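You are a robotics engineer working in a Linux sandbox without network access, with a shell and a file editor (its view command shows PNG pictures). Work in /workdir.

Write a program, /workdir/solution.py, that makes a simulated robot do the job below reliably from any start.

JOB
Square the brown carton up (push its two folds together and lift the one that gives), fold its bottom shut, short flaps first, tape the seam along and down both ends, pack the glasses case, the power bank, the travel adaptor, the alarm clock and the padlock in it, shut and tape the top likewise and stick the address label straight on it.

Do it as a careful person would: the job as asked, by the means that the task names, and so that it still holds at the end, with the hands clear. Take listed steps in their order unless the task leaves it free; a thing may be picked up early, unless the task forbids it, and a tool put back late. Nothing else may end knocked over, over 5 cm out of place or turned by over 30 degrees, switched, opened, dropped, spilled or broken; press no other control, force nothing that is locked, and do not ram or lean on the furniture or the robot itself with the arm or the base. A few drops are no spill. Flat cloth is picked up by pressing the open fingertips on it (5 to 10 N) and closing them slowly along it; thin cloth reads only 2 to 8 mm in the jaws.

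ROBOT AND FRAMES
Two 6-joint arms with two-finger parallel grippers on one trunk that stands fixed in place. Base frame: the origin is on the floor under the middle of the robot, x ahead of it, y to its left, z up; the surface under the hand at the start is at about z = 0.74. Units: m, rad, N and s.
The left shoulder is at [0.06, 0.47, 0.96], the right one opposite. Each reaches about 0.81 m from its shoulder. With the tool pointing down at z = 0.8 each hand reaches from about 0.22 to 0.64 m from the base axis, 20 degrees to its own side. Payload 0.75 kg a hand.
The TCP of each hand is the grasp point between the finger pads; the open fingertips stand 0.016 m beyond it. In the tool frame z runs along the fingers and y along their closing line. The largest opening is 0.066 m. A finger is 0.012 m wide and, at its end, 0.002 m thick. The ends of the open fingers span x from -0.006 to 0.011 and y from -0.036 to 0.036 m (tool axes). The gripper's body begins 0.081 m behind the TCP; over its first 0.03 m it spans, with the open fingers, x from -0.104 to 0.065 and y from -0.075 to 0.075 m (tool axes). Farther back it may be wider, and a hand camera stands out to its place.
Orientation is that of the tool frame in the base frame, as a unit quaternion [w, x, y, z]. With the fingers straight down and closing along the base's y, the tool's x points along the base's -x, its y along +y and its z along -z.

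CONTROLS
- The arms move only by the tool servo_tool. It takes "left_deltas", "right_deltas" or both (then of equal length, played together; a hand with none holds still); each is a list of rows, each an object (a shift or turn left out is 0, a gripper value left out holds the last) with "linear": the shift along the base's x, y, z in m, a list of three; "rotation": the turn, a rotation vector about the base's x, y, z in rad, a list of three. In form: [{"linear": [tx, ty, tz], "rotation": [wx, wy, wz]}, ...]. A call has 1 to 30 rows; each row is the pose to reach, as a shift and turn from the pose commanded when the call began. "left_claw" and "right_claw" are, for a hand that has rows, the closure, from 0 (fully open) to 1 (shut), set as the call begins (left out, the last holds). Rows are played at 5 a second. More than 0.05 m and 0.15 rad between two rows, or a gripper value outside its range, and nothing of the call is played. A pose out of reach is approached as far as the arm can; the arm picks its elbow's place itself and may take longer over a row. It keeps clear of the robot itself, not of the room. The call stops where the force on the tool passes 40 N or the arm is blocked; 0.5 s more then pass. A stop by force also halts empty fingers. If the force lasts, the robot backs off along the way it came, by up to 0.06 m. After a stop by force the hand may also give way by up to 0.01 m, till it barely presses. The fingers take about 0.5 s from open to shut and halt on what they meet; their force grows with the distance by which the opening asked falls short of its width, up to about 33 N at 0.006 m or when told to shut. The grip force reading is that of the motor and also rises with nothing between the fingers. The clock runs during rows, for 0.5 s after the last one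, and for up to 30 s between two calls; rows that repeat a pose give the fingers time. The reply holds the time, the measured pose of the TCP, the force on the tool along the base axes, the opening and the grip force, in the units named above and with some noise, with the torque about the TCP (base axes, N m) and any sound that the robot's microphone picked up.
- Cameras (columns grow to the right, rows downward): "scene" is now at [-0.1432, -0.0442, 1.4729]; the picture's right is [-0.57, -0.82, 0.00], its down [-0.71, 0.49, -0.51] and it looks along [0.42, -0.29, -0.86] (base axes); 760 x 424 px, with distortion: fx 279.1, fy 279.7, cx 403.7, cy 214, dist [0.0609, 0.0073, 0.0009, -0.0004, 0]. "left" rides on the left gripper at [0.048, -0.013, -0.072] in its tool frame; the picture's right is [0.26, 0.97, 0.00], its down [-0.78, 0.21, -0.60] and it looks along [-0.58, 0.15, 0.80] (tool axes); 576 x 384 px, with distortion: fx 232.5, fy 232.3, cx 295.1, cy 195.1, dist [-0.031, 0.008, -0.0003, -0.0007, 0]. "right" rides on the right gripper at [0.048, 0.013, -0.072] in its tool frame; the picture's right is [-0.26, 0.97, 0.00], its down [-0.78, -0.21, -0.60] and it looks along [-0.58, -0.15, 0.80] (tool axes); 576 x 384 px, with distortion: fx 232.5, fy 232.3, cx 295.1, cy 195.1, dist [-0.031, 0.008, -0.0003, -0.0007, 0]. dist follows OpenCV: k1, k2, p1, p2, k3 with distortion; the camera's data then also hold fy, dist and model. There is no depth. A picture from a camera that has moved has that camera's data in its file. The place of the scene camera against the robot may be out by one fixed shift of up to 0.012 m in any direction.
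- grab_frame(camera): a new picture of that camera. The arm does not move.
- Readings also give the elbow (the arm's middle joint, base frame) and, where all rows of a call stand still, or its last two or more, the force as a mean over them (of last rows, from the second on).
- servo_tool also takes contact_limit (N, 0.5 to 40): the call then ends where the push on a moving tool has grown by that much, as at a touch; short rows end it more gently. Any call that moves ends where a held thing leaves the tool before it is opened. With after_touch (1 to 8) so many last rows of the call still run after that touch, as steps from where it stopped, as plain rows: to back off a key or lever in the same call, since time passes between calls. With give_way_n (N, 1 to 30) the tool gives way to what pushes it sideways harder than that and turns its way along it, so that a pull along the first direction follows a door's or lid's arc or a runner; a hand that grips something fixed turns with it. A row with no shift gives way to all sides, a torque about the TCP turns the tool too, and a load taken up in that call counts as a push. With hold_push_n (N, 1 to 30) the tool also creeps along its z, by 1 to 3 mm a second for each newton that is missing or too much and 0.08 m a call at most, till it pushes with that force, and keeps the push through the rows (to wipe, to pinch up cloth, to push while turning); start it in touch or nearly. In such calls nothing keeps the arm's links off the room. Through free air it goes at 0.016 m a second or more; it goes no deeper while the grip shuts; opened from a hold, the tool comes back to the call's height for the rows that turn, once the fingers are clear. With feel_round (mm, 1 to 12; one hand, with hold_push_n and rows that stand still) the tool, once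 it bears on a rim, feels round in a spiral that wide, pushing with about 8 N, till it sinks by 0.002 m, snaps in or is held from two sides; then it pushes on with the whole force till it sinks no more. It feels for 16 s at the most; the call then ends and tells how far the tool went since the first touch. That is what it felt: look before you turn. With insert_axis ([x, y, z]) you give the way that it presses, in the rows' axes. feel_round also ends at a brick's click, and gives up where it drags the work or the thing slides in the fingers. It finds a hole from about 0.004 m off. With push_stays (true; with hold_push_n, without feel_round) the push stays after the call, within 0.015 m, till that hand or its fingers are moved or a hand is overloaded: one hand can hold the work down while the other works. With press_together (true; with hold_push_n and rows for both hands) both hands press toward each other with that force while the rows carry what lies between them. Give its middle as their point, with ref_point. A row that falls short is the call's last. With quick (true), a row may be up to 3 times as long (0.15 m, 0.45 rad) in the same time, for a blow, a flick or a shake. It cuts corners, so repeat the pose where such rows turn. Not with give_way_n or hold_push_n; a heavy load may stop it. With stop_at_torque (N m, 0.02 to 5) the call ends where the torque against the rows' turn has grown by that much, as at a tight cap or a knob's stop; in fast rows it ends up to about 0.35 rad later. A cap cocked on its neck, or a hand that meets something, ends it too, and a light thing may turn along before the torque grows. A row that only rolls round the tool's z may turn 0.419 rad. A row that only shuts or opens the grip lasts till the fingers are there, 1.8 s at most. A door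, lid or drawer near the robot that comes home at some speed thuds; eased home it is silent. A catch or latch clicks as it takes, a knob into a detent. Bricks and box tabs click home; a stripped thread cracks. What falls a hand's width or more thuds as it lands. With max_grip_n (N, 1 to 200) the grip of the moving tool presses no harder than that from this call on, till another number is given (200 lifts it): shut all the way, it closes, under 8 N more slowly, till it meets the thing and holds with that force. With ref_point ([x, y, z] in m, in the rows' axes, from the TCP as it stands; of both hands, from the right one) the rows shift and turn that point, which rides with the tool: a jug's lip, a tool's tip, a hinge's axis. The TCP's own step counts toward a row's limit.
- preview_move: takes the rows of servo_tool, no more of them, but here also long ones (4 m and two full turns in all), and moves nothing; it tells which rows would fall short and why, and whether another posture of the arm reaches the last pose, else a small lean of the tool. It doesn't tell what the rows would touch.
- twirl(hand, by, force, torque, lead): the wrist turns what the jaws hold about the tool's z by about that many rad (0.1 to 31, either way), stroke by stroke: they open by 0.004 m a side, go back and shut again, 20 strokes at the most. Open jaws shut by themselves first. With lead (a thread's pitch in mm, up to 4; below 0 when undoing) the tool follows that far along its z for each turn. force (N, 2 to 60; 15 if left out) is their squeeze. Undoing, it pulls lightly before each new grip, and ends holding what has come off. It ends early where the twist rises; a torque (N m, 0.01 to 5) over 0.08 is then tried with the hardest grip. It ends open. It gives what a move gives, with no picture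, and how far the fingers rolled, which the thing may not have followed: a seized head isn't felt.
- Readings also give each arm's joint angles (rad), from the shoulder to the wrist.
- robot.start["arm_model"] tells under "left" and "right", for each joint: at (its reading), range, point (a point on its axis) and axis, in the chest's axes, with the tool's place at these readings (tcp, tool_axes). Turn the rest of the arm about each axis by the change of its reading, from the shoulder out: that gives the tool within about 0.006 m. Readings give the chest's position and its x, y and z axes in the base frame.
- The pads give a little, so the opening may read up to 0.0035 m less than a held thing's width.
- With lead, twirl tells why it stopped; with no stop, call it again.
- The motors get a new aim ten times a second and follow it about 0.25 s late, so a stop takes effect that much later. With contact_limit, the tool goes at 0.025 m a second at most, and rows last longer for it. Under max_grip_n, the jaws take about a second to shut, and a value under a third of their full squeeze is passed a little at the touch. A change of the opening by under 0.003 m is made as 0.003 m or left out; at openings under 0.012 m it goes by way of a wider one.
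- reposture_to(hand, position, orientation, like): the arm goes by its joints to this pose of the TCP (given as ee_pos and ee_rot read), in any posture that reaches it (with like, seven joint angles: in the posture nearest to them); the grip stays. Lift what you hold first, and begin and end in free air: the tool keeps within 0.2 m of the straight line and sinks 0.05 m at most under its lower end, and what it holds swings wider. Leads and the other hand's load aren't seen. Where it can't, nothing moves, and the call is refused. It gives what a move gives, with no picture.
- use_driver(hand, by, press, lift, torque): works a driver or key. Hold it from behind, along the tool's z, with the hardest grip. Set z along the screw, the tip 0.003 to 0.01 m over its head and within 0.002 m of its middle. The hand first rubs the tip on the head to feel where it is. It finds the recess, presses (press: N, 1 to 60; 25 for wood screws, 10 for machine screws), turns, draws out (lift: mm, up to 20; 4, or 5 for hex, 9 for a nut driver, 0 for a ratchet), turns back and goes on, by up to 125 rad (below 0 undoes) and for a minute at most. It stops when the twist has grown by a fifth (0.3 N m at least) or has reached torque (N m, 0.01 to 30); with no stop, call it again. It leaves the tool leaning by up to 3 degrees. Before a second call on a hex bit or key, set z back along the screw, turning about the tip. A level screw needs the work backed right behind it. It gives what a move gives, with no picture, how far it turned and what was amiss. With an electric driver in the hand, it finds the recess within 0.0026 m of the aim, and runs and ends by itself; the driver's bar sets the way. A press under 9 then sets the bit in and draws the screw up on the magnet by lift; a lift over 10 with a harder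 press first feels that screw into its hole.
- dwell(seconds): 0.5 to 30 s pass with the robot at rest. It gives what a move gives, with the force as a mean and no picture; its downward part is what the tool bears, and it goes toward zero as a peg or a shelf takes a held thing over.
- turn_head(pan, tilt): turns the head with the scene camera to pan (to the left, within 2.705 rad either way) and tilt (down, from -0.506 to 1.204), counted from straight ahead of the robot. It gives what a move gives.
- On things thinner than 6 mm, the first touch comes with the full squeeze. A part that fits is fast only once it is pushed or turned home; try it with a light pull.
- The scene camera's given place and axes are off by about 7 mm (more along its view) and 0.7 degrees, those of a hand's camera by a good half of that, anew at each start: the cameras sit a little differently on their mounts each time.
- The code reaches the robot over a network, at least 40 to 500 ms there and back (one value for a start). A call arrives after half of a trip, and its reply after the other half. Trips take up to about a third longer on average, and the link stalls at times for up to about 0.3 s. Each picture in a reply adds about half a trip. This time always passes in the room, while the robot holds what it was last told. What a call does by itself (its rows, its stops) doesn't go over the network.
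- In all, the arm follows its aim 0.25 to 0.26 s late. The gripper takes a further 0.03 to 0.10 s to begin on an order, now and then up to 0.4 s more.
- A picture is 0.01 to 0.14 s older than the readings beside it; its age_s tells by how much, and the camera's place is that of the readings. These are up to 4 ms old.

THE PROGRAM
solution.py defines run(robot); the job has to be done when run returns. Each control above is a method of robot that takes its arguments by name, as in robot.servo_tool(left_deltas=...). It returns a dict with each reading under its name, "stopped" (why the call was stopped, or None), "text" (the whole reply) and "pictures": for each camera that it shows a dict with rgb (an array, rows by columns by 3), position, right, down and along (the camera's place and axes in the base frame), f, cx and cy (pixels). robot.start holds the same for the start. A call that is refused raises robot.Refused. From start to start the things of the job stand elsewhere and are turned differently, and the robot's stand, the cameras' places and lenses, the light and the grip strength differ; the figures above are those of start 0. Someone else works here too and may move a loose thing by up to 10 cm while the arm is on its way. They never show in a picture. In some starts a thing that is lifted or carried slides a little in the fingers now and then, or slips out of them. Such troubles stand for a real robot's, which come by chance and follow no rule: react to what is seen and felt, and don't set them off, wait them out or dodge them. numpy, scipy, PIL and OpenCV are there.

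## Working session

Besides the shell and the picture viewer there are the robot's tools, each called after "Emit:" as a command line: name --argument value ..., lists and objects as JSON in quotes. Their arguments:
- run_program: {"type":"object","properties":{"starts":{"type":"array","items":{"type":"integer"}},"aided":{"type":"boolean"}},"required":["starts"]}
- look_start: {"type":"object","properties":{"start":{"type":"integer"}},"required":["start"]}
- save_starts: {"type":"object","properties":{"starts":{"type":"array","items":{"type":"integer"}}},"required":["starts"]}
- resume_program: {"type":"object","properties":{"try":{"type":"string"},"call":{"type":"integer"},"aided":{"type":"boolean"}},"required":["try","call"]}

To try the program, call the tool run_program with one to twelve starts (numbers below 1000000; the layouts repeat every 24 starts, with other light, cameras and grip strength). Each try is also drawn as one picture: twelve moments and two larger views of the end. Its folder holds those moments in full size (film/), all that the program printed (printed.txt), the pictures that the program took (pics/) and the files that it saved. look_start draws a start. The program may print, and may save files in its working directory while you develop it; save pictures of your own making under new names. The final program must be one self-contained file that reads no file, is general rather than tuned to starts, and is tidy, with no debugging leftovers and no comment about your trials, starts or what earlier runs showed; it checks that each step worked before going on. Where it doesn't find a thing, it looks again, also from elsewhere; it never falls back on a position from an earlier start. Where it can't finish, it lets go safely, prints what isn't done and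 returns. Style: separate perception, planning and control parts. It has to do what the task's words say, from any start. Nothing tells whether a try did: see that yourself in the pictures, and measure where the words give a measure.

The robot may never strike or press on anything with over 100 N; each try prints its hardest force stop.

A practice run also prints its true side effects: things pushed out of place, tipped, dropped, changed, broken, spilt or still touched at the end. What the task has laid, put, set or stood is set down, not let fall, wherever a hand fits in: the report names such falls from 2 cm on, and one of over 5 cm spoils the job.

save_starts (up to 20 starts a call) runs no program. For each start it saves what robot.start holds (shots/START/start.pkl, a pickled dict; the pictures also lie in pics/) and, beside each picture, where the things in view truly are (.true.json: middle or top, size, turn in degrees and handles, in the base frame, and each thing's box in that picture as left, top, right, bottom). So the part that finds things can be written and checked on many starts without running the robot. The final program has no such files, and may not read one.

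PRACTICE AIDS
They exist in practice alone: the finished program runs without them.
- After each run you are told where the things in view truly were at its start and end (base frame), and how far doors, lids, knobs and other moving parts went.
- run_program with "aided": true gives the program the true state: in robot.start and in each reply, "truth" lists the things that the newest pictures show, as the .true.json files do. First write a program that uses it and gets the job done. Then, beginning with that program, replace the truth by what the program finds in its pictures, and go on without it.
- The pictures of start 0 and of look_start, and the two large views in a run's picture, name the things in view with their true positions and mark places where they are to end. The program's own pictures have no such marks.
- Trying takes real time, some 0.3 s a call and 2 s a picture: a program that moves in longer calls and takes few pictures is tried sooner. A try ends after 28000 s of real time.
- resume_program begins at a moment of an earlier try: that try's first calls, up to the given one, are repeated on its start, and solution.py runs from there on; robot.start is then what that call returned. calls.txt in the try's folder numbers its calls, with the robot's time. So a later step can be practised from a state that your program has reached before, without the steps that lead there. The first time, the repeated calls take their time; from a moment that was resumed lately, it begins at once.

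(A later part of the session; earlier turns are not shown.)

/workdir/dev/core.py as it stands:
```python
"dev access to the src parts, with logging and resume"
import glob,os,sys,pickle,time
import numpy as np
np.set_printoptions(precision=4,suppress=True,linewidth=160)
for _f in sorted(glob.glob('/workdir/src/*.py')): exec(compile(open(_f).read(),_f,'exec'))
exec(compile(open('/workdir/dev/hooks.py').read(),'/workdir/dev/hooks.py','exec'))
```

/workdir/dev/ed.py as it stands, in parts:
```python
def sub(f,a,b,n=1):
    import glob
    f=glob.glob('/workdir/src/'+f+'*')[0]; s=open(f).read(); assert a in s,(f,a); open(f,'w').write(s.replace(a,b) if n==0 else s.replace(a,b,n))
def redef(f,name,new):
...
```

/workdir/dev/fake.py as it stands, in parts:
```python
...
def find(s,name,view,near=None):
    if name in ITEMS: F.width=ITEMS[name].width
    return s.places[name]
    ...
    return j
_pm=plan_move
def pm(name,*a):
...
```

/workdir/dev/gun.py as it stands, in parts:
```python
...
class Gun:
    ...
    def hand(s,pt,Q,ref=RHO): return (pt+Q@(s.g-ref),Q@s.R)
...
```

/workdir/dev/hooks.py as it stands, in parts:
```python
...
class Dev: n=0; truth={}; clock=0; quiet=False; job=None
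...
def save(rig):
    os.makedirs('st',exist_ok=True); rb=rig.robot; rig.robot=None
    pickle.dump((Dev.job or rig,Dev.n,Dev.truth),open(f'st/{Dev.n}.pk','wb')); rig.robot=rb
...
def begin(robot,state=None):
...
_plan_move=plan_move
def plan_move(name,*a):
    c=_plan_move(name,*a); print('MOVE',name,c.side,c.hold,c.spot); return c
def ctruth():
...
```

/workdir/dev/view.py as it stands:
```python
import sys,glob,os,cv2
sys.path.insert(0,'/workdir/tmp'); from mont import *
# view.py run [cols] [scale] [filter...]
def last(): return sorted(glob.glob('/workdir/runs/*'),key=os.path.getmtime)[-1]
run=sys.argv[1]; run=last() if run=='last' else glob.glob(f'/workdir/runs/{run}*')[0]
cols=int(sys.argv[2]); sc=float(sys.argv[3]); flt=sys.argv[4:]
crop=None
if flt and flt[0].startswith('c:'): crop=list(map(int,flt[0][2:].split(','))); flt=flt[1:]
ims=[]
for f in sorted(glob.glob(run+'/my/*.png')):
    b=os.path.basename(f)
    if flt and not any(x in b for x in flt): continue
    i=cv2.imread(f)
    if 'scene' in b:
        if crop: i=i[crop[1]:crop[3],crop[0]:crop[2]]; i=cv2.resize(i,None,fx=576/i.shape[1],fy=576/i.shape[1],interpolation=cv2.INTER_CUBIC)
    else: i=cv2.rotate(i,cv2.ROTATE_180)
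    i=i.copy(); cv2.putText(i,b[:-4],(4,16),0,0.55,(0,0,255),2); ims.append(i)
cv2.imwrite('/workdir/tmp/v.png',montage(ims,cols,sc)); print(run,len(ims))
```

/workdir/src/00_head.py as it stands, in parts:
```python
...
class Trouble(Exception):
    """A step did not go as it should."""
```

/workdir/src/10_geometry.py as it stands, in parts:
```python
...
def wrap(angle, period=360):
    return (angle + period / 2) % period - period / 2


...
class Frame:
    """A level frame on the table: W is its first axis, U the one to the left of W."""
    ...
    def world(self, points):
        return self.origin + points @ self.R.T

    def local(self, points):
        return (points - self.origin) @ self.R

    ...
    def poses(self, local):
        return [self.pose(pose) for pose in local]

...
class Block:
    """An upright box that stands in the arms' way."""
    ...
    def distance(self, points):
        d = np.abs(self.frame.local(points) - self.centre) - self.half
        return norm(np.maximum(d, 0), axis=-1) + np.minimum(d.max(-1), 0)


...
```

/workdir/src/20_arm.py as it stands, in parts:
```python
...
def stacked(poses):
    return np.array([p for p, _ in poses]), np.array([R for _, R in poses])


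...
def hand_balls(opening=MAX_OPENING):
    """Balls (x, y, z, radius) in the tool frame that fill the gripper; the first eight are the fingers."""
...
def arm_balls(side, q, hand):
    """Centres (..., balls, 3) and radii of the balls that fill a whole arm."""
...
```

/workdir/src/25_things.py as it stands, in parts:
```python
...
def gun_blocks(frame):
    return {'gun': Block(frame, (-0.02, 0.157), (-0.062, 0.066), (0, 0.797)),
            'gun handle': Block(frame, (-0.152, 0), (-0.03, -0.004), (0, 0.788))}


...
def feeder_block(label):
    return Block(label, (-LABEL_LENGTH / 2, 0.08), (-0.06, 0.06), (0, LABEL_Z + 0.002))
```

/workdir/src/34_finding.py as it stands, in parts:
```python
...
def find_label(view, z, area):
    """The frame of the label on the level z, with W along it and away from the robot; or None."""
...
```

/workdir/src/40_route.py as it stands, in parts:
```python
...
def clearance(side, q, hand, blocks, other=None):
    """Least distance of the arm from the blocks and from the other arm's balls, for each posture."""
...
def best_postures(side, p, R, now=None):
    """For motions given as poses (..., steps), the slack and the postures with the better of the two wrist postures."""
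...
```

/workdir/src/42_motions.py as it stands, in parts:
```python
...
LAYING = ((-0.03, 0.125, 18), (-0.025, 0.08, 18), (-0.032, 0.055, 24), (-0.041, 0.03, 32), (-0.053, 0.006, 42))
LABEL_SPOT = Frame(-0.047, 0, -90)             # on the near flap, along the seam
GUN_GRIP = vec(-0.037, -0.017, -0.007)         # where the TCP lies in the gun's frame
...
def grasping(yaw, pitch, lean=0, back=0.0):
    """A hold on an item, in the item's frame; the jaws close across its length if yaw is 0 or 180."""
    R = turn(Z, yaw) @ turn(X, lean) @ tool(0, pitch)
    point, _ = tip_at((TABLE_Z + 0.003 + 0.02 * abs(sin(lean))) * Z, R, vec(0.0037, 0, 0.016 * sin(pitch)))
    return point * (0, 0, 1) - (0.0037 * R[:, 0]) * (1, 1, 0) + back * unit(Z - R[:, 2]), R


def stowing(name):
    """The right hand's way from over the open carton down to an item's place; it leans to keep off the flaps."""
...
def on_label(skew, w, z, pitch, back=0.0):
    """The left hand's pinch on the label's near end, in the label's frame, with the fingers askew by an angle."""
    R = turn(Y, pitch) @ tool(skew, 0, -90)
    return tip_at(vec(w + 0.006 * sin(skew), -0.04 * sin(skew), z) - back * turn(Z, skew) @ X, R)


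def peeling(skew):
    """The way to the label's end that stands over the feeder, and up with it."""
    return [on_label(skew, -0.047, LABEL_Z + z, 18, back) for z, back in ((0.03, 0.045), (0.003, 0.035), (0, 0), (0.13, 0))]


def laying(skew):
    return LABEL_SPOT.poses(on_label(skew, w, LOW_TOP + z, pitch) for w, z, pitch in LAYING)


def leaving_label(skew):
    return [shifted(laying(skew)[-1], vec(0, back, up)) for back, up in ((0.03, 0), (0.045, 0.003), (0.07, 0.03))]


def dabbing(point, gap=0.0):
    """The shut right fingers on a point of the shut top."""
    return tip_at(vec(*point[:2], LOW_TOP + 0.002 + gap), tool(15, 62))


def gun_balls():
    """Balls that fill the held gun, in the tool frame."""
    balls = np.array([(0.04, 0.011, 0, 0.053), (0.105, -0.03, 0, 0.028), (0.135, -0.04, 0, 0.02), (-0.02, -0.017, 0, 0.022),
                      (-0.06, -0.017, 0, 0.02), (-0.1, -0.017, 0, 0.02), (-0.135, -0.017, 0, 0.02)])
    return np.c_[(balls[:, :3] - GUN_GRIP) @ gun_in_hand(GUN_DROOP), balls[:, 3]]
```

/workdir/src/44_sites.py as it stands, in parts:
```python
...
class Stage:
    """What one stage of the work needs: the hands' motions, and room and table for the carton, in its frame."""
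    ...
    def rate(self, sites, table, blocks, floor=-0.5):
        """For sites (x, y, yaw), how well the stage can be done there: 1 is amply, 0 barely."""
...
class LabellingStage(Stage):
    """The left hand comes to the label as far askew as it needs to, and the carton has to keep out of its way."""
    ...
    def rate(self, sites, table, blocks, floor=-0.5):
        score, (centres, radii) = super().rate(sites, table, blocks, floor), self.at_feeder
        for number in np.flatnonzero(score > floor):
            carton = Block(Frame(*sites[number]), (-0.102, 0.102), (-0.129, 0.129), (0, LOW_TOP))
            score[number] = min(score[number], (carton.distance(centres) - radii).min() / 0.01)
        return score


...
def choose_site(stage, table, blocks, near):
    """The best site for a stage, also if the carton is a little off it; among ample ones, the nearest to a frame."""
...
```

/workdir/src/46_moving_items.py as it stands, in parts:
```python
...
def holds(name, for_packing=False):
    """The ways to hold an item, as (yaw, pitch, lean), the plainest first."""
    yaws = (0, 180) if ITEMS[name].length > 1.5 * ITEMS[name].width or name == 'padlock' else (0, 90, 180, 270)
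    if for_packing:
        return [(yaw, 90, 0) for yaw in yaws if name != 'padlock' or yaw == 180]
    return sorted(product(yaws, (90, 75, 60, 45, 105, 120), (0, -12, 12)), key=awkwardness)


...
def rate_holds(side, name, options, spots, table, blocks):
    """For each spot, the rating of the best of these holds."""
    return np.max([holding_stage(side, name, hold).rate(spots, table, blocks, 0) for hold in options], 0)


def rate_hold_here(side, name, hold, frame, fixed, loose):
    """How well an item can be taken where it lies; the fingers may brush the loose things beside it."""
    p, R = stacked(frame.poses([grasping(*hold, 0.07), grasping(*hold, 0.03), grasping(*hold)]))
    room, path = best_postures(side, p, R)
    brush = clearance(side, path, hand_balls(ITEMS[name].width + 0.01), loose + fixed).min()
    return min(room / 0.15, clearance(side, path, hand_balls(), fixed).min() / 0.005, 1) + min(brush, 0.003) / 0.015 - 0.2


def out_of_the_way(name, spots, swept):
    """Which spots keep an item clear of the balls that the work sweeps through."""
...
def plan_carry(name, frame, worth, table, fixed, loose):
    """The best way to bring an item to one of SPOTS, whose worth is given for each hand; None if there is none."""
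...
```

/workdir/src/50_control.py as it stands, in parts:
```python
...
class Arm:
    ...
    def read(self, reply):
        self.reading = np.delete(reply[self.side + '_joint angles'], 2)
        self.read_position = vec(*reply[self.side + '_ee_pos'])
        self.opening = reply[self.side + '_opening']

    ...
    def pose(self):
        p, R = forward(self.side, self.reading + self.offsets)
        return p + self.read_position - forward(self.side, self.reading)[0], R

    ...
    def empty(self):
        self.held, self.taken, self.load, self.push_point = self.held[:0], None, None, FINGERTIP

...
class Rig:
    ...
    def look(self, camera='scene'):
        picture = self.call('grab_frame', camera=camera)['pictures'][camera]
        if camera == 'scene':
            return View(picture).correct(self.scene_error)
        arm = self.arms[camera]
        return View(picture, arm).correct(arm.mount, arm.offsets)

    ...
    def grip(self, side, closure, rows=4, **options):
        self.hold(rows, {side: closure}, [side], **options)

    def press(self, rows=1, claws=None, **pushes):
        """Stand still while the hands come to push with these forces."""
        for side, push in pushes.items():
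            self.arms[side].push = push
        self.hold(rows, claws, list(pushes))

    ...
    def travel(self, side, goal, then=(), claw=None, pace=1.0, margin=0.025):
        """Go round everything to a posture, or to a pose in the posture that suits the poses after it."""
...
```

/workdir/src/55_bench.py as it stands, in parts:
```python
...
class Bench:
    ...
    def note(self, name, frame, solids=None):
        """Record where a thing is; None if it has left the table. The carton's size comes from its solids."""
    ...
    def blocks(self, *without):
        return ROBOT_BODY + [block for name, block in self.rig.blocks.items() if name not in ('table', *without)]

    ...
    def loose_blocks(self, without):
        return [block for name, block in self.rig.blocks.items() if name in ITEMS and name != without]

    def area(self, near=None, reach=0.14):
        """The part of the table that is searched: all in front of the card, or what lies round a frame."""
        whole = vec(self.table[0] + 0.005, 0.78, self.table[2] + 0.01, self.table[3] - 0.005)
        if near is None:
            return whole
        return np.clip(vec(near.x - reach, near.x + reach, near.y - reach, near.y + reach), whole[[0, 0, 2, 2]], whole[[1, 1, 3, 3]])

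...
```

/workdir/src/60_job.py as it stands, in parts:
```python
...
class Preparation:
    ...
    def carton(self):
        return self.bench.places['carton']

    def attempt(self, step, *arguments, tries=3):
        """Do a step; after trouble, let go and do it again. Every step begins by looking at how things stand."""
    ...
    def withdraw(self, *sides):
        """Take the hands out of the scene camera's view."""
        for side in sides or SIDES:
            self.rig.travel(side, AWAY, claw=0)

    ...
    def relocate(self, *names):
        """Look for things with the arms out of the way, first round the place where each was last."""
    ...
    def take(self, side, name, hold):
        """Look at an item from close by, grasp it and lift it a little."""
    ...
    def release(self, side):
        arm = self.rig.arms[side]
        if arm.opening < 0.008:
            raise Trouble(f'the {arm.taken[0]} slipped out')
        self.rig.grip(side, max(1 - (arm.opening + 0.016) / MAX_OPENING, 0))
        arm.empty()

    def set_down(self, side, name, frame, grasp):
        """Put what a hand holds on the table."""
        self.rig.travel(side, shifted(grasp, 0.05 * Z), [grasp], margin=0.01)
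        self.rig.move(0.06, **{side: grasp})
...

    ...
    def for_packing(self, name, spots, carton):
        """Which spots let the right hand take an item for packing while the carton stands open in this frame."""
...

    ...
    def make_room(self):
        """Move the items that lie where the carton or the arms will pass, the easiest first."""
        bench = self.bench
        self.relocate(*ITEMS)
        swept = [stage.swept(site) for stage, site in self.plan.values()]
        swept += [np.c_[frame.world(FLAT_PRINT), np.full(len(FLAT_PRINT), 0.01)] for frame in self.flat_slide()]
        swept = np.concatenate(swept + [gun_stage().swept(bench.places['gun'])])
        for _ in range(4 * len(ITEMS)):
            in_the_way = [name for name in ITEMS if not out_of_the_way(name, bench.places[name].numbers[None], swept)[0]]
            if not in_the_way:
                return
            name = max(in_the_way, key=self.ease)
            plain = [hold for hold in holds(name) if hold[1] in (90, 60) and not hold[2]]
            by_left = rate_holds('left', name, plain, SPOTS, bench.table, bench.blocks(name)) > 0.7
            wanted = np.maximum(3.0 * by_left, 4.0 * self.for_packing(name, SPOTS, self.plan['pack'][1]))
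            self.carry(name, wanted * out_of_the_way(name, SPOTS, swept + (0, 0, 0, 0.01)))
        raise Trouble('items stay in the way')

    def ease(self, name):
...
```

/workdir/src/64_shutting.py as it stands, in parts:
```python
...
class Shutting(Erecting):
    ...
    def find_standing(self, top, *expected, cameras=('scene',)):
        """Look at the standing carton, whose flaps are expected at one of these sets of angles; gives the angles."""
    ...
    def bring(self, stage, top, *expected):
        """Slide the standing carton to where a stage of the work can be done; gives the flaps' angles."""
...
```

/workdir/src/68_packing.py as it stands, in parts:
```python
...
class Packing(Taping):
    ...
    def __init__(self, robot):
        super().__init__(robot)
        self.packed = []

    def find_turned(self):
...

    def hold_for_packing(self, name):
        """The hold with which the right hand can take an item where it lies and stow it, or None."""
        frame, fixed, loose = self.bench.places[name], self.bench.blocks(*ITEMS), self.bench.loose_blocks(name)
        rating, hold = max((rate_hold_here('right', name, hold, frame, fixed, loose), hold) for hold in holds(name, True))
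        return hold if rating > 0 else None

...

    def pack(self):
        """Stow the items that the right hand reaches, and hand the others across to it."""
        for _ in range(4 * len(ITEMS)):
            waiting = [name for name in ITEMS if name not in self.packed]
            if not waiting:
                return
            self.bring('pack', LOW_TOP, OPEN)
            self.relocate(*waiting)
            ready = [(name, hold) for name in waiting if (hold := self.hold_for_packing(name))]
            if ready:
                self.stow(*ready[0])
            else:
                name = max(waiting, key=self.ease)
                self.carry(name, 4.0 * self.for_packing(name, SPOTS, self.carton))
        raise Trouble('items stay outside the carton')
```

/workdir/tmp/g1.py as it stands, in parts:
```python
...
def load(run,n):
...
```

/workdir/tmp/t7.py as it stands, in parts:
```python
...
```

```bash
cd /workdir; cat dev/ed.py; python3 - <<'E'
import sys; sys.path.insert(0,'dev')
from ed import *
sub('44',"(carton.distance(centres) - radii).min() / 0.01)","(carton.distance(centres) - radii).min() / 0.003)")
E
python3 tmp/t7.py 3 12 1 5 23 14; python3 - <<'E'
import sys; sys.path.insert(0,'/workdir/dev')
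from fake import *
LL=pickle.load(open('/workdir/tmp/layouts.pk','rb'))
for n in range(24): print(n,LL[n]['label'],LL[n]['gun'],np.round(LL[n]['table'],3))
E
```

```text
def sub(f,a,b,n=1):
    import glob
    f=glob.glob('/workdir/src/'+f+'*')[0]; s=open(f).read(); assert a in s,(f,a); open(f,'w').write(s.replace(a,b) if n==0 else s.replace(a,b,n))
def redef(f,name,new):
    "replace a top-level def/class or a method"
    import glob,re
    f=glob.glob('/workdir/src/'+f+'*')[0]; L=open(f).read().split('\n')
    i=[k for k,l in enumerate(L) if re.match(r'\s*(def|class) '+name+r'\b',l)][0]; ind=len(L[i])-len(L[i].lstrip()); j=i+1
    while j<len(L) and (not L[j].strip() or len(L[j])-len(L[j].lstrip())>ind): j+=1
    while not L[j-1].strip(): j-=1
    if not new:
        while j<len(L) and not L[j].strip(): j+=1
    open(f,'w').write('\n'.join(L[:i]+(new.strip('\n').split('\n') if new else [])+L[j:]))
 3 -35  0.05 (0.3800, -0.2100, 26.0) -1.33 [0.3  0.47 0.14 0.71]
12 -40  0.16 (0.4000, -0.2100, 30.0) -0.60 [ 0.28  0.39 -0.01  0.72]
 1 -20  0.23 (0.4000, -0.2250, 26.0)  1.04 [0.26 0.43 0.16 0.71]
 5 -20  0.19 (0.4000, -0.2250, 26.0)  1.04 [0.26 0.43 0.16 0.71]
23 -40  0.20 (0.3600, -0.1800, 18.0)  0.79 [0.34 0.58 0.16 0.76]
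14   0  0.41 (0.4000, -0.2100, 2.0)  1.26 [0.19 0.64 0.32 0.79]
0 (0.5450, 0.0130, -17.0) (0.5192, -0.7576, 18.6) [ 0.2    1.035 -1.082  0.253  0.   ]
1 (0.5440, -0.0490, 6.0) (0.4974, -0.8039, 11.2) [ 0.2    1.025 -1.097  0.253  0.   ]
2 (0.5980, 0.0520, -32.0) (0.5595, -0.7725, 20.7) [ 0.3    1.18  -1.11   0.265  0.   ]
3 (0.6240, -0.1250, -8.0) (0.5103, -0.7503, 6.4) [ 0.3    1.165 -1.095  0.265  0.   ]
4 (0.5710, 0.0170, 3.0) (0.4481, -0.7572, -20.9) [ 0.25   1.07  -1.041  0.309  0.   ]
5 (0.5590, -0.0180, 15.0) (0.4858, -0.7642, 21.4) [ 0.2    1.025 -1.091  0.249  0.   ]
6 (0.6290, 0.0530, 22.0) (0.5117, -0.6453, -19.9) [ 0.25   1.095 -0.954  0.411  0.   ]
7 (0.6400, 0.1000, 25.0) (0.5789, -0.7118, -21.1) [ 0.3    1.165 -1.002  0.363  0.   ]
8 (0.5110, 0.2000, 1.0) (0.5451, -0.6534, 14.3) [ 0.25   1.115 -0.946  0.414  0.   ]
9 (0.6520, 0.1120, -31.0) (0.5484, -0.6946, -19.4) [ 0.3    1.14  -0.997  0.353  0.   ]
10 (0.6300, 0.0680, 0.0) (0.5408, -0.6831, 5.6) [ 0.3    1.185 -1.007  0.373  0.   ]
11 (0.6340, 0.2110, -7.0) (0.6617, -0.5484, -19.0) [ 0.35   1.24  -0.853  0.517  0.   ]
12 (0.6200, -0.0680, 9.0) (0.5930, -0.7497, 5.6) [ 0.3    1.125 -1.072  0.258  0.   ]
13 (0.5650, 0.0060, 2.0) (0.5665, -0.7320, -14.2) [ 0.25   1.09  -1.035  0.305  0.   ]
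14 (0.6300, 0.1680, 0.0) (0.5178, -0.5854, 4.1) [ 0.3    1.16  -0.863  0.452  0.   ]
15 (0.5800, 0.0170, 0.0) (0.4831, -0.7327, 4.0) [ 0.25   1.13  -1.051  0.31   0.   ]
16 (0.6460, 0.0860, 4.0) (0.5009, -0.6272, -3.2) [ 0.3    1.175 -1.006  0.374  0.   ]
17 (0.6300, 0.0670, 0.0) (0.5047, -0.6521, 3.9) [ 0.3    1.135 -0.975  0.355  0.   ]
18 (0.5330, 0.0550, -1.0) (0.6143, -0.6346, -6.4) [ 0.3    1.14  -0.968  0.357  0.   ]
19 (0.5630, 0.0280, 13.0) (0.4289, -0.6765, -0.5) [ 0.25   0.905 -1.014  0.306  0.   ]
20 (0.6560, 0.1110, -30.0) (0.5133, -0.6488, -8.0) [ 0.3    1.135 -0.992  0.353  0.   ]
21 (0.5800, 0.0180, 0.0) (0.4695, -0.7150, 4.3) [ 0.25   1.09  -1.038  0.302  0.   ]
22 (0.5870, 0.0030, -8.0) (0.5389, -0.7383, 4.1) [ 0.25   0.92  -1.029  0.296  0.   ]
23 (0.6160, -0.0530, 9.0) (0.5107, -0.7492, 23.6) [ 0.25   1.095 -1.043  0.307  0.   ]
```

```bash
cd /workdir; cat > tmp/t8.py <<'E'
import sys; sys.path.insert(0,'/workdir/dev')
from fake import *
LL=pickle.load(open('/workdir/tmp/layouts.pk','rb'))
for n in (3,12):
    L=LL[n]; lab=L['label']; blocks=ROBOT_BODY+[feeder_block(lab),L['card'],*gun_blocks(L['gun']).values()]
    st=LabellingStage(lab); S=SITES.reshape(-1,3); c,r=st.at_feeder
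    base=Stage.rate(st,S,L['table'],blocks,-2); k=np.flatnonzero(base>-1.2)
    cl=np.array([(Block(Frame(*S[i]),(-0.102,0.102),(-0.129,0.129),(0,LOW_TOP)).distance(c)-r).min() for i in k])
    for need in (0,0.005,0.01,0.02):
        kk=k[cl>need]
        if len(kk):
            i=kk[base[kk].argmax()]; site=Frame(*S[i])
            print(n,need,site,base[i].round(2),np.round([float(best_postures(s,site.world(p),site.R@a)[0]) for s,p,a in st.motions],2))
E
python3 tmp/t8.py
```

```text
3 0 (0.4100, -0.2100, 30.0) -0.1 [0.28 0.37 0.05 0.75]
3 0.005 (0.4000, -0.2250, 30.0) -0.6 [ 0.26  0.38 -0.03  0.68]
3 0.01 (0.4000, -0.2250, 30.0) -0.6 [ 0.26  0.38 -0.03  0.68]
3 0.02 (0.3800, -0.2250, 22.0) -1.03 [ 0.28  0.5  -0.14  0.68]
12 0 (0.4000, -0.2100, 30.0) -0.6 [ 0.28  0.39 -0.01  0.72]
12 0.005 (0.4000, -0.2100, 30.0) -0.6 [ 0.28  0.39 -0.01  0.72]
12 0.01 (0.3800, -0.2100, 22.0) -1.03 [ 0.3   0.51 -0.14  0.72]
12 0.02 (0.3900, -0.2250, 30.0) -1.18 [ 0.27  0.4  -0.09  0.66]
```

```bash
cd /workdir; python3 - <<'E'
import sys; sys.path.insert(0,'dev')
from ed import *
sub('42',"LABEL_SPOT = Frame(-0.047, 0, -90)             #","LABEL_SPOT = Frame(-0.047, 0.012, -90)         #")
redef('46','plan_move','''
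def plan_move(name, frame, wanted, table, fixed, loose, by_stages):
    """A carry to a spot that is wanted or, by stages, to one from which the other hand can go on; or None."""
    carry = plan_carry(name, frame, dict.fromkeys(SIDES, wanted), table, fixed, loose)
    if carry or not by_stages:
        return carry
    plain = [hold for hold in holds(name) if hold[1] in (90, 60) and not hold[2]]
    worth = {side: 3.0 * (rate_holds(other, name, plain, SPOTS, table, fixed + loose) > 0.7)
             for side, other in (SIDES, SIDES[::-1])}
    return plan_carry(name, frame, worth, table, fixed, loose)
''')
redef('60','carry','''
    def carry(self, name, wanted, by_stages=True):
        """Bring an item to one of the spots that are wanted, or at least to the other hand; whether there was a way."""
        bench = self.bench
        move = plan_move(name, bench.places[name], wanted, bench.table, bench.blocks(*ITEMS), bench.loose_blocks(name), by_stages)
        if move:
            self.withdraw(SIDES[move.side == 'left'])
            self.take(move.side, name, move.hold)
            self.set_down(move.side, name, move.spot, move.spot.pose(grasping(*move.hold)))
        return bool(move)
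''')
sub('60','''            name = max(in_the_way, key=self.ease)
            plain = [hold for hold in holds(name) if hold[1] in (90, 60) and not hold[2]]
            by_left = rate_holds('left', name, plain, SPOTS, bench.table, bench.blocks(name)) > 0.7
            wanted = np.maximum(3.0 * by_left, 4.0 * self.for_packing(name, SPOTS, self.plan['pack'][1]))
            self.carry(name, wanted * out_of_the_way(name, SPOTS, swept + (0, 0, 0, 0.01)))
        raise Trouble('items stay in the way')
''','''            if not any(self.put_aside(name, swept) for name in sorted(in_the_way, key=self.ease, reverse=True)):
                break
        raise Trouble('items stay in the way')

    def put_aside(self, name, swept):
        """Carry an item out of the way, if possible to where it can be packed from; whether there was a way."""
        plain = [hold for hold in holds(name) if hold[1] in (90, 60) and not hold[2]]
        by_left = rate_holds('left', name, plain, SPOTS, self.bench.table, self.bench.blocks(name)) > 0.7
        wanted = np.maximum(3.0 * by_left, 4.0 * self.for_packing(name, SPOTS, self.plan['pack'][1]))
        return self.carry(name, wanted * out_of_the_way(name, SPOTS, swept + (0, 0, 0, 0.01)))
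''')
sub('68',"        self.packed = []\n","        self.packed = set()            # what was carried toward the carton and has not been seen outside since\n")
redef('68','stow','''
    def stow(self, name):
        """Put an item into the carton, if the right hand can take it where it lies; whether it could."""
        rig, bench, way = self.rig, self.bench, self.carton.poses(stowing(name))
        rating, hold = max((rate_hold_here('right', name, hold, bench.places[name], bench.blocks(*ITEMS),
                                           bench.loose_blocks(name)), hold) for hold in holds(name, True))
        if rating <= 0:
            return False
        self.withdraw('left')
        self.take('right', name, hold)
        self.packed.add(name)
        rig.travel('right', way[0], way[1:])
        rig.move(0.1, right=way[1:3])
        rig.move(0.04, right=way[3])
        self.release('right')
        rig.move(0.1, right=way[2::-1])
        return True

    def hand_across(self, name, by_stages=True):
        return self.carry(name, 4.0 * self.for_packing(name, SPOTS, self.carton), by_stages)

    def find_outside(self):
        """The items that lie outside the carton."""
        bench, view = self.bench, self.bench.look()
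        for name in ITEMS:
            frame = bench.find(name, view, bench.places[name]) or bench.find(name, view)
            if frame and self.rig.blocks['carton'].distance(frame.at(0, 0, LOW_TOP)) > 0:
                bench.note(name, frame)
                self.packed.discard(name)
            elif name not in self.packed:
                raise Trouble(f'the {name} is not to be seen')
        return [name for name in ITEMS if name not in self.packed]
''')
redef('68','hold_for_packing','')
redef('68','pack','''
    def pack(self):
        """Stow the items, in their order where there is room to hand them across to the right hand."""
        for _ in range(5 * len(ITEMS)):
            self.bring('pack', LOW_TOP, OPEN)
            waiting = self.find_outside()
            if not waiting:
                return
            if not (self.stow(waiting[0]) or self.hand_across(waiting[0], False) or any(map(self.stow, waiting[1:]))
                    or any(map(self.hand_across, sorted(waiting, key=self.ease, reverse=True)))):
                break
        raise Trouble('items stay outside the carton')
''')
s=open('src/66_taping.py').read(); open('src/66_taping.py','w').write(s.rstrip('\n')+'\n\n\n')
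s=open('src/68_packing.py').read(); open('src/68_packing.py','w').write(s.rstrip('\n')+'\n\n\n')
E
cat > src/70_labelling.py <<'E'
# ======================================================================== the job: the label

class Labelling(Packing):
    """Peels the label off its feeder and sticks it on the shut top."""

    def find_stuck_label(self):
        """The label's frame on the carton's top, or None."""
        self.withdraw()
        self.find_standing(LOW_TOP, SHUT)
        label = find_label(self.bench.look(), LOW_TOP, self.bench.area(self.carton, 0.17))
        return label if label and self.rig.blocks['carton'].distance(label.at(0, 0, LOW_TOP)) < 0.01 else None

    def peel(self, skew):
        rig = self.rig
        self.relocate('label')
        above, before, pinch, lifted = way = self.bench.places['label'].poses(peeling(skew))
        rig.travel('left', above, way[1:], claw=0.5, margin=0.012)
        rig.move(0.04, left=[before, pinch])
        rig.grip('left', 1, 6, max_grip_n=200)
        rig.move(0.05, left=lifted)
        if self.bench.find('label', self.bench.look(), self.bench.places['label']):
            raise Trouble('the label stays on its feeder')
        rig.left.held = np.c_[(lifted[0] + self.bench.places['label'].R @ vec(0.04, 0, -0.05) - lifted[0])[None] @ lifted[1], [0.055]]

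    def lay(self, skew):
        """Lay the label down, far end first. The right hand pins it while the left comes off its glue."""
        rig, frame = self.rig, self.carton
        way, pin = frame.poses(laying(skew)), LABEL_SPOT.at(0.015, 0, 0)
        rig.travel('left', way[0], way[1:], margin=0.015)
        rig.left.empty()
        rig.move(0.03, left=way[1:])
        rig.travel('right', frame.pose(dabbing(pin, 0.04)), [frame.pose(dabbing(pin))], claw=1, margin=0.012)
        rig.move(0.04, right=frame.pose(dabbing(pin)))
        rig.press(2, right=-10 * Z)
        rig.grip('left', 0.88, 5)
        rig.move(0.02, left=frame.poses(leaving_label(skew)))
        rig.right.push = ZERO
        rig.move(0.05, right=frame.pose(dabbing(pin, 0.04)))

    def dab(self, label):
        """Press the label on, spot by spot."""
        rig, frame = self.rig, self.carton
        points = [frame.local(label.at(w, u, 0)) for u in (-0.025, 0.025) for w in np.sign(u) * np.linspace(-0.056, 0.056, 7)]
        rig.travel('right', frame.pose(dabbing(points[0], 0.04)), [frame.pose(dabbing(point)) for point in points], claw=1)
        for point in points:
            rig.move(0.06, right=frame.poses([dabbing(point, 0.015), dabbing(point)]))
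            rig.press(2, right=-8 * Z)
            rig.right.push = ZERO
            rig.move(0.06, right=frame.pose(dabbing(point, 0.015)))

    def stick_label(self):
        if self.find_stuck_label() is None:
            self.bring('label', LOW_TOP, SHUT)
            self.peel(self.plan['label'][0].skew)
            self.lay(self.plan['label'][0].skew)
        self.dab(self.find_stuck_label() or Frame(*self.carton.world(LABEL_SPOT.origin)[:2], self.carton.yaw + LABEL_SPOT.yaw))
        label = self.find_stuck_label()
        if label is None:
            raise Trouble('the label is not on the carton')
        if abs(wrap(label.yaw - self.carton.yaw, 90)) > 8:
            raise Trouble('the label sits askew')


E
cat > src/90_run.py <<'E'
# ======================================================================== the job as a whole

def job_steps(job):
    return (('find the things', job.look_round), ('calibrate', job.calibrate), ('make room', job.make_room),
            ('slide the flat carton into reach', job.slide_flat), ('square the carton up', job.square),
            ('stand it up', job.stand_up), ('fold the bottom', job.fold_flaps, HIGH_TOP, 'shut bottom'),
            ('tape the bottom', job.tape_shut, HIGH_TOP, 'tape bottom'), ('turn the carton over', job.turn_over),
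            ('pack the items', job.pack), ('fold the top', job.fold_flaps, LOW_TOP, 'shut top'),
            ('tape the top', job.tape_shut, LOW_TOP, 'tape top'), ('stick the label on', job.stick_label))


def run(robot):
    job = Labelling(robot)
    steps = job_steps(job)
    for number, (_, *step) in enumerate(steps):
        try:
            job.attempt(*step)
        except Trouble:
            print('Not done: ' + ', '.join(what for what, *_ in steps[number:]))
            return
    print('Done.')
E
python3 - <<'E'
s=open('/workdir/dev/hooks.py').read()
s=s.replace("c=_plan_move(name,*a); print('MOVE',name,c.side,c.hold,c.spot); return c","c=_plan_move(name,*a); print('MOVE',name,c and (c.side,c.hold,c.spot)); return c")
s+='''
def whole(robot,state=None,first=0,last=99,extra={}):
    "the whole job, or steps first..last after a resume"
    import traceback
    j=begin(robot,state)
    if state: j.__class__=Labelling
    else: j=Labelling(robot)
    Dev.job=j; t0=time.process_time()
    try:
        for k,(what,*step) in list(enumerate(job_steps(j)))[first:last+1]:
            print('STEP',k,what,Dev.n,'t=%.0f cpu=%.0f'%(Dev.clock,time.process_time()-t0)); save(j.rig); Dev.watch=extra.get(k)
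            j.attempt(*step)
        print('DONE',Dev.n,'t=%.0f cpu=%.0f'%(Dev.clock,time.process_time()-t0)); save(j.rig)
    except Exception: print('FAILED',Dev.n,''.join(traceback.format_exc().splitlines(True)[-12:]))
'''
open('/workdir/dev/hooks.py','w').write(s)
E
cat > tmp/t9.py <<'E'
import sys; sys.path.insert(0,'/workdir/dev')
from fake import *
LL=pickle.load(open('/workdir/tmp/layouts.pk','rb'))
for n in (14,3,12,1,8,20):
    L=LL[n]; lab=L['label']; blocks=ROBOT_BODY+[feeder_block(lab),L['card'],*gun_blocks(L['gun']).values()]
    st=LabellingStage(lab); site=choose_site(st,L['table'],blocks,Frame(0.41,-0.24,34))
    ql=best_postures('left',*stacked(site.poses(laying(st.skew))))[1][-1]; other=arm_balls('left',ql,hand_balls(0))
    o=[]
    for w in (-0.01,0,0.015,0.03):
        qr=best_postures('right',*stacked(site.poses([dabbing(LABEL_SPOT.at(w,0,0),g) for g in (0.04,0)])))[1]
        o.append(clearance('right',qr,hand_balls(0),ROBOT_BODY,other).round(3))
    print(n,st.skew,site,st.rate(site.numbers[None],L['table'],blocks,-9).round(2),*o)
E
python3 tmp/t9.py; sed -n 1,200p dev/fake.py | head -50
```

```text
14 0 (0.4000, -0.2100, 2.0) [1.26] [0.039 0.033] [0.045 0.041] [0.055 0.054] [0.066 0.067]
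3 -35 (0.4000, -0.2250, 30.0) [-0.6] [0.057 0.046] [0.065 0.054] [0.077 0.067] [0.09  0.079]
12 -40 (0.3800, -0.2100, 26.0) [-1.33] [0.059 0.048] [0.066 0.056] [0.078 0.069] [0.091 0.081]
1 -20 (0.4000, -0.2250, 26.0) [1.04] [0.052 0.04 ] [0.06  0.049] [0.073 0.061] [0.087 0.074]
8 0 (0.4200, -0.2100, 10.0) [1.46] [0.039 0.033] [0.045 0.041] [0.055 0.054] [0.066 0.067]
20 0 (0.4200, -0.2100, 10.0) [1.46] [0.039 0.033] [0.045 0.041] [0.055 0.054] [0.066 0.067]
"kinematic rehearsal: perfect robot, perception replaced by the bench's own record"
from core import *
import core,traceback
class FR:
    class Refused(Exception): pass
    start=pickle.load(open('/workdir/shots/14/start.pkl','rb'))
class F: t=0; calls=0; log=[]
def call(s,name,**kw):
    F.t+=0.8; F.calls+=1
    for k,h in s.arms.items():
        h.reading=h.posture-h.offsets; h.read_position=forward(k,h.reading)[0]
        if k+'_claw' in kw: h.opening=max(0.066*(1-kw[k+'_claw']),F.width*(kw[k+'_claw']==1 and 'max_grip_n' in kw))
        if k+'_deltas' in kw:
            p=ZERO;Q=np.eye(3); F.t+=0.2*len(kw[k+'_deltas'])/(1+('left_deltas' in kw and 'right_deltas' in kw))
            for d in kw[k+'_deltas']:
                p2=vec(*d['linear']);Q2=spin(vec(*d['rotation']))
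                if norm(p2-p)>0.05 or norm(rotvec_of(Q2@Q.T))>0.15: print('STEP',where(),end=' ')
                p,Q=p2,Q2
    return {'stopped':None,'text':'','pictures':FR.start['pictures']}
def where(): return [f'{f.name}:{f.lineno}' for f in traceback.extract_stack() if '/src/6' in f.filename or '/src/7' in f.filename][-1:]
Rig.call=call; core.save=lambda r:None; F.width=0.04
_play=Rig.play
def play(s,paths,*a,**k):
    for side,p in paths.items():
        sl=slack(np.r_[[s.arms[side].posture],p])
        if sl<-0.02: print(f'SLACK {sl:.2f} {side}',where(),end=' ')
    return _play(s,paths,*a,**k)
Rig.play=play
def find(s,name,view,near=None):
    if name in ITEMS: F.width=ITEMS[name].width
    return s.places[name]
Bench.find=find; Bench.look=lambda s,c='scene':None
def job_for(n,cls):
    L=pickle.load(open('/workdir/tmp/layouts.pk','rb'))[n]; j=cls(FR()); b=j.bench; b.table=L['table']; F.t=F.calls=0
    for k,a in j.rig.arms.items(): a.posture=AWAY.copy(); a.reading=AWAY.copy(); a.settle()
    for k,f in {**L['items'],'gun':L['gun'],'label':L['label']}.items(): b.note(k,f)
    b.note('carton',L['flat'],lying_carton(L['flat'],2)); j.rig.blocks['card']=L['card']; j.origins={k:b.places[k] for k in('gun','label')}
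    f=f'/workdir/tmp/plan{n}.pk'
    if os.path.exists(f) and os.path.getmtime(f)>max(os.path.getmtime(x) for x in glob.glob('/workdir/src/4[24]*')): j.plan=pickle.load(open(f,'rb'))
    else: j.plan=plan_sites(b.table,b.fixed_blocks(),j.carton,b.places['label']); pickle.dump(j.plan,open(f,'wb'))
    return j
_pm=plan_move
def pm(name,*a):
    c=_pm(name,*a); print(f'{name.split()[-1][:4]}:{c.side[0]}{c.hold[1]}/{c.hold[2]}>({c.spot.x:.2f},{c.spot.y:.2f})',end=' '); return c
core.plan_move=pm
```

```bash
cd /workdir; python3 - <<'E'
import sys; sys.path.insert(0,'dev')
from ed import *
sub('70',"        rig.left.held = np.c_[(lifted[0] + self.bench.places['label'].R @ vec(0.04, 0, -0.05) - lifted[0])[None] @ lifted[1], [0.055]]\n","        rig.left.held = label_balls(skew)\n")
sub('42','def gun_balls():','''def label_balls(skew):
    """A ball that fills the label as it hangs from the pinch, in the tool frame."""
    p, R = on_label(skew, 0, 0, 18)
    return np.r_[(vec(0.04, 0, -0.045) - p) @ R, 0.055][None]


def gun_balls():''')
E
cat > solution.py <<'E'
import sys; sys.path.insert(0,'/workdir/dev')
from core import *
def run(robot): whole(robot,extra={12:('scene',)})
E
python3 -c "import solution"
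```

```text
(no output)
```

Emit:
run_program --starts '[14,8]' --aided true

```text
start 14: the program ran to its end; ended at 1504 s after 662 calls; force stops 0; side effects: none; picture: runs/111_start14/film.png
truly, at the start (base frame, m): brown carton middle [0.497, -0.145, 0.742], turned -90.0 degrees; glasses case middle [0.437, 0.213, 0.757], turned -2.0 degrees; brown carton inside top [0.455, -0.145, 0.841], turned -90.0 degrees; power bank middle [0.427, 0.128, 0.751], turned 3.0 degrees; travel adaptor middle [0.559, 0.03, 0.759], turned -88.0 degrees; alarm clock middle [0.487, 0.043, 0.752], turned -95.0 degrees; padlock middle [0.41, 0.307, 0.749], turned -45.0 degrees; address label middle [0.63, 0.168, 0.815], turned -90.0 degrees; brown carton left bottom flap middle [0.403, -0.117, 0.749], turned to 0.0 degrees (shut 90.0, open 0.0); brown carton front bottom flap middle [0.399, -0.145, 0.742], turned to 0.0 degrees (shut 90.0, open 0.0); label feeder middle [0.648, 0.168, 0.777], turned -90.0 degrees; brown carton left wall middle [0.497, -0.117, 0.749], turned to 2.0 degrees (shut 90.0, open 0.0); brown carton back bottom flap middle [0.399, -0.34, 0.752], turned to 0.0 degrees (shut 90.0, open 0.0); brown carton right bottom flap middle [0.403, -0.368, 0.745], turned to -0.0 degrees (shut 90.0, open 0.0)
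truly, at the end (base frame, m): brown carton middle [0.535, -0.202, 0.79], turned -74.0 degrees; power bank middle [0.505, -0.288, 0.758], turned -76.0 degrees; travel adaptor middle [0.484, -0.208, 0.764], turned -71.0 degrees; padlock middle [0.463, -0.138, 0.756], turned 17.0 degrees; address label middle [0.63, 0.168, 0.815], turned -90.0 degrees; brown carton back top flap middle [0.343, -0.258, 0.887], turned to -1.2 degrees (shut 90.0, open 0.0)
truly, parts that move: brown carton left bottom flap turns from 90 (shut) to 0 (open) degrees: 0 at the start, 0 to 106.4 on the way, 89.8 at the end; brown carton front bottom flap turns from 90 (shut) to 0 (open) degrees: 0 at the start, -0.8 to 90.3 on the way, 90 at the end; brown carton left wall turns from 90 (shut) to 0 (open) degrees: 2 at the start, 2 to 135 on the way, 90 at the end; brown carton back bottom flap turns from 90 (shut) to 0 (open) degrees: 0 at the start, 0 to 90.2 on the way, 90 at the end; brown carton right bottom flap turns from 90 (shut) to 0 (open) degrees: -0 at the start, -0 to 125.3 on the way, 89.8 at the end; brown carton left top flap turns from 90 (shut) to 0 (open) degrees: 0 at the start, 0 to 101.3 on the way, 87.1 at the end; brown carton front top flap turns from 90 (shut) to 0 (open) degrees: 0 at the start, -2.7 to 79.6 on the way, 43.7 at the end; brown carton back wall turns from 90 (shut) to 0 (open) degrees: 178 at the start, 45 to 178 on the way, 90 at the end

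start 8: the program ran to its end; ended at 329 s after 125 calls; force stops 0; side effects: none; picture: runs/111_start8/film.png
truly, at the start (base frame, m): brown carton middle [0.412, -0.213, 0.742], turned -87.0 degrees; glasses case middle [0.403, 0.157, 0.757], turned 85.0 degrees; brown carton inside top [0.37, -0.215, 0.841], turned -87.0 degrees; power bank middle [0.502, 0.092, 0.751], turned -6.0 degrees; travel adaptor middle [0.336, 0.021, 0.759], turned 72.0 degrees; alarm clock middle [0.462, -0.022, 0.752], turned 103.0 degrees; padlock middle [0.546, -0.014, 0.749], turned 75.0 degrees; address label middle [0.511, 0.2, 0.815], turned -89.0 degrees; brown carton left bottom flap middle [0.317, -0.19, 0.749], turned to 0.0 degrees (shut 90.0, open 0.0); brown carton front bottom flap middle [0.315, -0.218, 0.742], turned to 0.0 degrees (shut 90.0, open 0.0); brown carton left wall middle [0.411, -0.185, 0.749], turned to 2.0 degrees (shut 90.0, open 0.0); label feeder middle [0.529, 0.2, 0.777], turned -89.0 degrees; brown carton back bottom flap middle [0.325, -0.413, 0.752], turned to 0.0 degrees (shut 90.0, open 0.0); brown carton back wall middle [0.422, -0.407, 0.752], turned to 178.0 degrees (shut 90.0, open 0.0); brown carton left top flap middle [0.504, -0.18, 0.749], turned to 0.0 degrees (shut 90.0, open 0.0); brown carton front top flap middle [0.51, -0.208, 0.742], turned to 0.0 degrees (shut 90.0, open 0.0)
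truly, at the end (base frame, m): brown carton middle [0.412, -0.213, 0.742], turned -87.0 degrees; glasses case middle [0.403, 0.157, 0.757], turned 85.0 degrees; brown carton inside top [0.37, -0.215, 0.841], turned -87.0 degrees; power bank middle [0.502, 0.092, 0.751], turned -6.0 degrees; travel adaptor middle [0.297, -0.603, 0.759], turned 91.0 degrees; alarm clock middle [0.512, -0.805, 0.752], turned 120.0 degrees; padlock middle [0.291, -0.696, 0.749], turned -178.0 degrees; address label middle [0.511, 0.2, 0.815], turned -89.0 degrees; brown carton back bottom flap middle [0.325, -0.413, 0.752], turned to 0.0 degrees (shut 90.0, open 0.0)
truly, parts that move: brown carton left bottom flap turns from 90 (shut) to 0 (open) degrees: 0 at the start, 0 to 0 on the way, 0 at the end; brown carton front bottom flap turns from 90 (shut) to 0 (open) degrees: 0 at the start, 0 to 0 on the way, 0 at the end; brown carton left wall turns from 90 (shut) to 0 (open) degrees: 2 at the start, 2 to 2 on the way, 2 at the end; brown carton back bottom flap turns from 90 (shut) to 0 (open) degrees: 0 at the start, 0 to 0 on the way, 0 at the end; brown carton back wall turns from 90 (shut) to 0 (open) degrees: 178 at the start, 178 to 178 on the way, 178 at the end; brown carton left top flap turns from 90 (shut) to 0 (open) degrees: 0 at the start, 0 to 0 on the way, 0 at the end; brown carton front top flap turns from 90 (shut) to 0 (open) degrees: 0 at the start, 0 to 0 on the way, 0 at the end; brown carton back top flap turns from 90 (shut) to 0 (open) degrees: 0 at the start, 0 to 0 on the way, 0 at the end
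```

```bash
cd /workdir; dev/sum 111_start8 . 170 | tail -40; dev/sum 111_start14 'STEP|: |FAILED|Error|Trouble|BARE|SIGHT|MOVE' 170 | grep -v '>>' | tail -50
```

```text
== 111_start8
STEP 0 find the things 0 t=0 cpu=0
STEP 1 calibrate 6 t=11 cpu=1
CAL share 0.88
STEP 2 make room 46 t=124 cpu=29
MOVE travel adaptor ('right', (90, 90, 0), (0.3000, -0.6000, 90.0))
MOVE alarm clock ('right', (0, 75, 0), (0.5200, -0.8000, 30.0))
MOVE glasses case None
make_room: items stay in the way
MOVE padlock ('right', (180, 45, 12), (0.3000, -0.6800, 270.0))
MOVE glasses case None
make_room: items stay in the way
MOVE glasses case None
make_room: items stay in the way
FAILED 125 Traceback (most recent call last):
  File "/workdir/dev/hooks.py", line 124, in whole
  File "/workdir/src/60_job.py", line 20, in attempt
  File "/workdir/src/60_job.py", line 171, in make_room
core.Trouble: items stay in the way
== 111_start14
STEP 0 find the things 0 t=0 cpu=0
STEP 1 calibrate 6 t=11 cpu=1
STEP 2 make room 44 t=122 cpu=22
MOVE glasses case ('left', (0, 90, 0), (0.5000, 0.2800, 30.0))
MOVE power bank ('left', (0, 90, 0), (0.4400, 0.4000, 0.0))
MOVE alarm clock ('left', (0, 75, 0), (0.5000, 0.1400, 0.0))
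MOVE travel adaptor ('left', (0, 45, -12), (0.6200, 0.3800, 0.0))
make_room: the travel adaptor is not where it was
MOVE travel adaptor ('left', (0, 45, -12), (0.6200, 0.3800, 0.0))
STEP 3 slide the flat carton into reach 110 t=266 cpu=39
STEP 4 square the carton up 123 t=299 cpu=39
STEP 5 stand it up 152 t=390 cpu=43
STEP 6 fold the bottom 168 t=426 cpu=44
STEP 7 tape the bottom 220 t=562 cpu=46
BARE range(0, 16)
SIGHT (0.4141, -0.2518, 30.6) [-0.0015  0.0015  0.    ]
BARE []
STEP 8 turn the carton over 331 t=798 cpu=49
STEP 9 pack the items 374 t=884 cpu=50
MOVE glasses case ('left', (0, 90, 0), (0.3600, 0.0200, 90.0))
MOVE power bank ('left', (0, 90, 0), (0.3600, 0.0200, 90.0))
MOVE travel adaptor ('left', (90, 90, 0), (0.3600, 0.0200, 0.0))
MOVE alarm clock ('left', (180, 90, 0), (0.3800, 0.0000, 0.0))
MOVE padlock ('left', (0, 90, 0), (0.3600, 0.0200, 30.0))
STEP 10 fold the top 545 t=1250 cpu=65
STEP 11 tape the top 599 t=1377 cpu=66
BARE [0, 1, 2, 3, 4, 5, 6, 7, 8, 9, 10, 11, 12, 13, 14, 15]
tape_shut: there is no room for the right hand
BARE [0, 1, 2, 3, 4, 5, 6, 7, 8, 9, 10, 11, 12, 13, 14, 15]
tape_shut: there is no room for the right hand
BARE [0, 1, 2, 3, 4, 5, 6, 7, 8, 9, 10, 11, 12, 13, 14, 15]
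tape_shut: there is no room for the right hand
FAILED 662   File "/workdir/src/64_shutting.py", line 28, in bring
core.Trouble: there is no room for the right hand
```

```bash
cd /workdir; awk '/STEP 10/,0' runs/111_start14/log.txt | grep -vE '^\[' | cut -c1-220 | head -40; python3 dev/view.py 111_start14 3 0.7 c:200,80,620,400 $(ls runs/111_start14/my/*scene.png | tail -40 | sed 's/.*\///; s/.png//' | awk -F_ '$1>=545' | head -9) | tail -1
```

```text
STEP 10 fold the top 545 t=1250 cpu=65
FIT 548 (0.4194, -0.2404, 0.5) [89.9 -2.5  1.1  0.7  2.5] 0.82 | T [0.516, -0.243, 0.79] yaw 0.0 tilt 90 backT=-1.3 rightT=1.2
FIT 565 (0.4411, -0.2257, 16.8) [89.8 -2.3  1.1  0.8  2.9] 0.83 | T [0.533, -0.201, 0.79] yaw 16.0 tilt 90 backT=-1.3
FIT 578 (0.4408, -0.2248, 16.6) [ 90.3  -2.6 101.5   0.7  71.3] 0.73 | T [0.533, -0.201, 0.79] yaw 16.0 tilt 90 leftB=89.8 frontB=90 left=90 rightB=89.8 leftT=101.3 frontT=-1.5 back=90 backT=-1.3 right=90 rightT=72.2
FIT 583 (0.4407, -0.2253, 16.7) [89.8 -2.9 90.   0.5 92.7] 0.62 | T [0.533, -0.201, 0.79] yaw 16.0 tilt 90 leftB=89.8 left=90 rightB=89.8 leftT=95.5 frontT=-1.4 back=90 backT=-1.3 rightT=95.8
FIT 599 (0.4416, -0.2268, 16.6) [89.8 40.  83.2 40.  83.7] 0.75 | T [0.535, -0.202, 0.79] yaw 16.0 tilt 90 backT=-1.2
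STEP 11 tape the top 599 t=1377 cpu=66
FIT 602 (0.4415, -0.2267, 16.5) [89.8 88.6 90.  88.9 90.5] 0.88 | T [0.535, -0.202, 0.79] yaw 16.0 tilt 90 backT=-1.2
BARE [0, 1, 2, 3, 4, 5, 6, 7, 8, 9, 10, 11, 12, 13, 14, 15]
FIT 610 (0.4414, -0.2267, 16.5) [89.9 88.6 90.  88.8 90.5] 0.89 | T [0.535, -0.202, 0.79] yaw 16.0 tilt 90 backT=-1.2
tape_shut: there is no room for the right hand
FIT 623 (0.4414, -0.2267, 16.4) [89.8 88.4 90.  88.9 90.5] 0.89 | T [0.535, -0.202, 0.79] yaw 16.0 tilt 90 backT=-1.2
BARE [0, 1, 2, 3, 4, 5, 6, 7, 8, 9, 10, 11, 12, 13, 14, 15]
FIT 631 (0.4415, -0.2267, 16.4) [89.8 88.6 90.  88.9 90.4] 0.89 | T [0.535, -0.202, 0.79] yaw 16.0 tilt 90 backT=-1.2
tape_shut: there is no room for the right hand
FIT 644 (0.4415, -0.2267, 16.5) [89.8 88.4 90.  89.  90.5] 0.9 | T [0.535, -0.202, 0.79] yaw 16.0 tilt 90 backT=-1.2
BARE [0, 1, 2, 3, 4, 5, 6, 7, 8, 9, 10, 11, 12, 13, 14, 15]
FIT 652 (0.4415, -0.2267, 16.4) [89.8 88.5 90.  88.9 90.4] 0.89 | T [0.535, -0.202, 0.79] yaw 16.0 tilt 90 backT=-1.2
tape_shut: there is no room for the right hand
FAILED 662   File "/workdir/src/64_shutting.py", line 28, in bring
    self.shift(self.plan[stage][1], partial(beside_standing, top))
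    ~~~~~~~~~~^^^^^^^^^^^^^^^^^^^^^^^^^^^^^^^^^^^^^^^^^^^^^^^^^^^^
  File "/workdir/src/62_erecting.py", line 105, in shift
    self.squeeze(frames, [hold] * len(frames), 7)
    ~~~~~~~~~~~~^^^^^^^^^^^^^^^^^^^^^^^^^^^^^^^^^
  File "/workdir/src/62_erecting.py", line 112, in squeeze
    rig.travel(side, frames[0].pose(first(end, 0.035)), ways[side], claw=0)
    ~~~~~~~~~~^^^^^^^^^^^^^^^^^^^^^^^^^^^^^^^^^^^^^^^^^^^^^^^^^^^^^^^^^^^^^
  File "/workdir/src/50_control.py", line 211, in travel
    raise Trouble(f'there is no room for the {side} hand')
core.Trouble: there is no room for the right hand

/workdir/runs/111_start14 9
```

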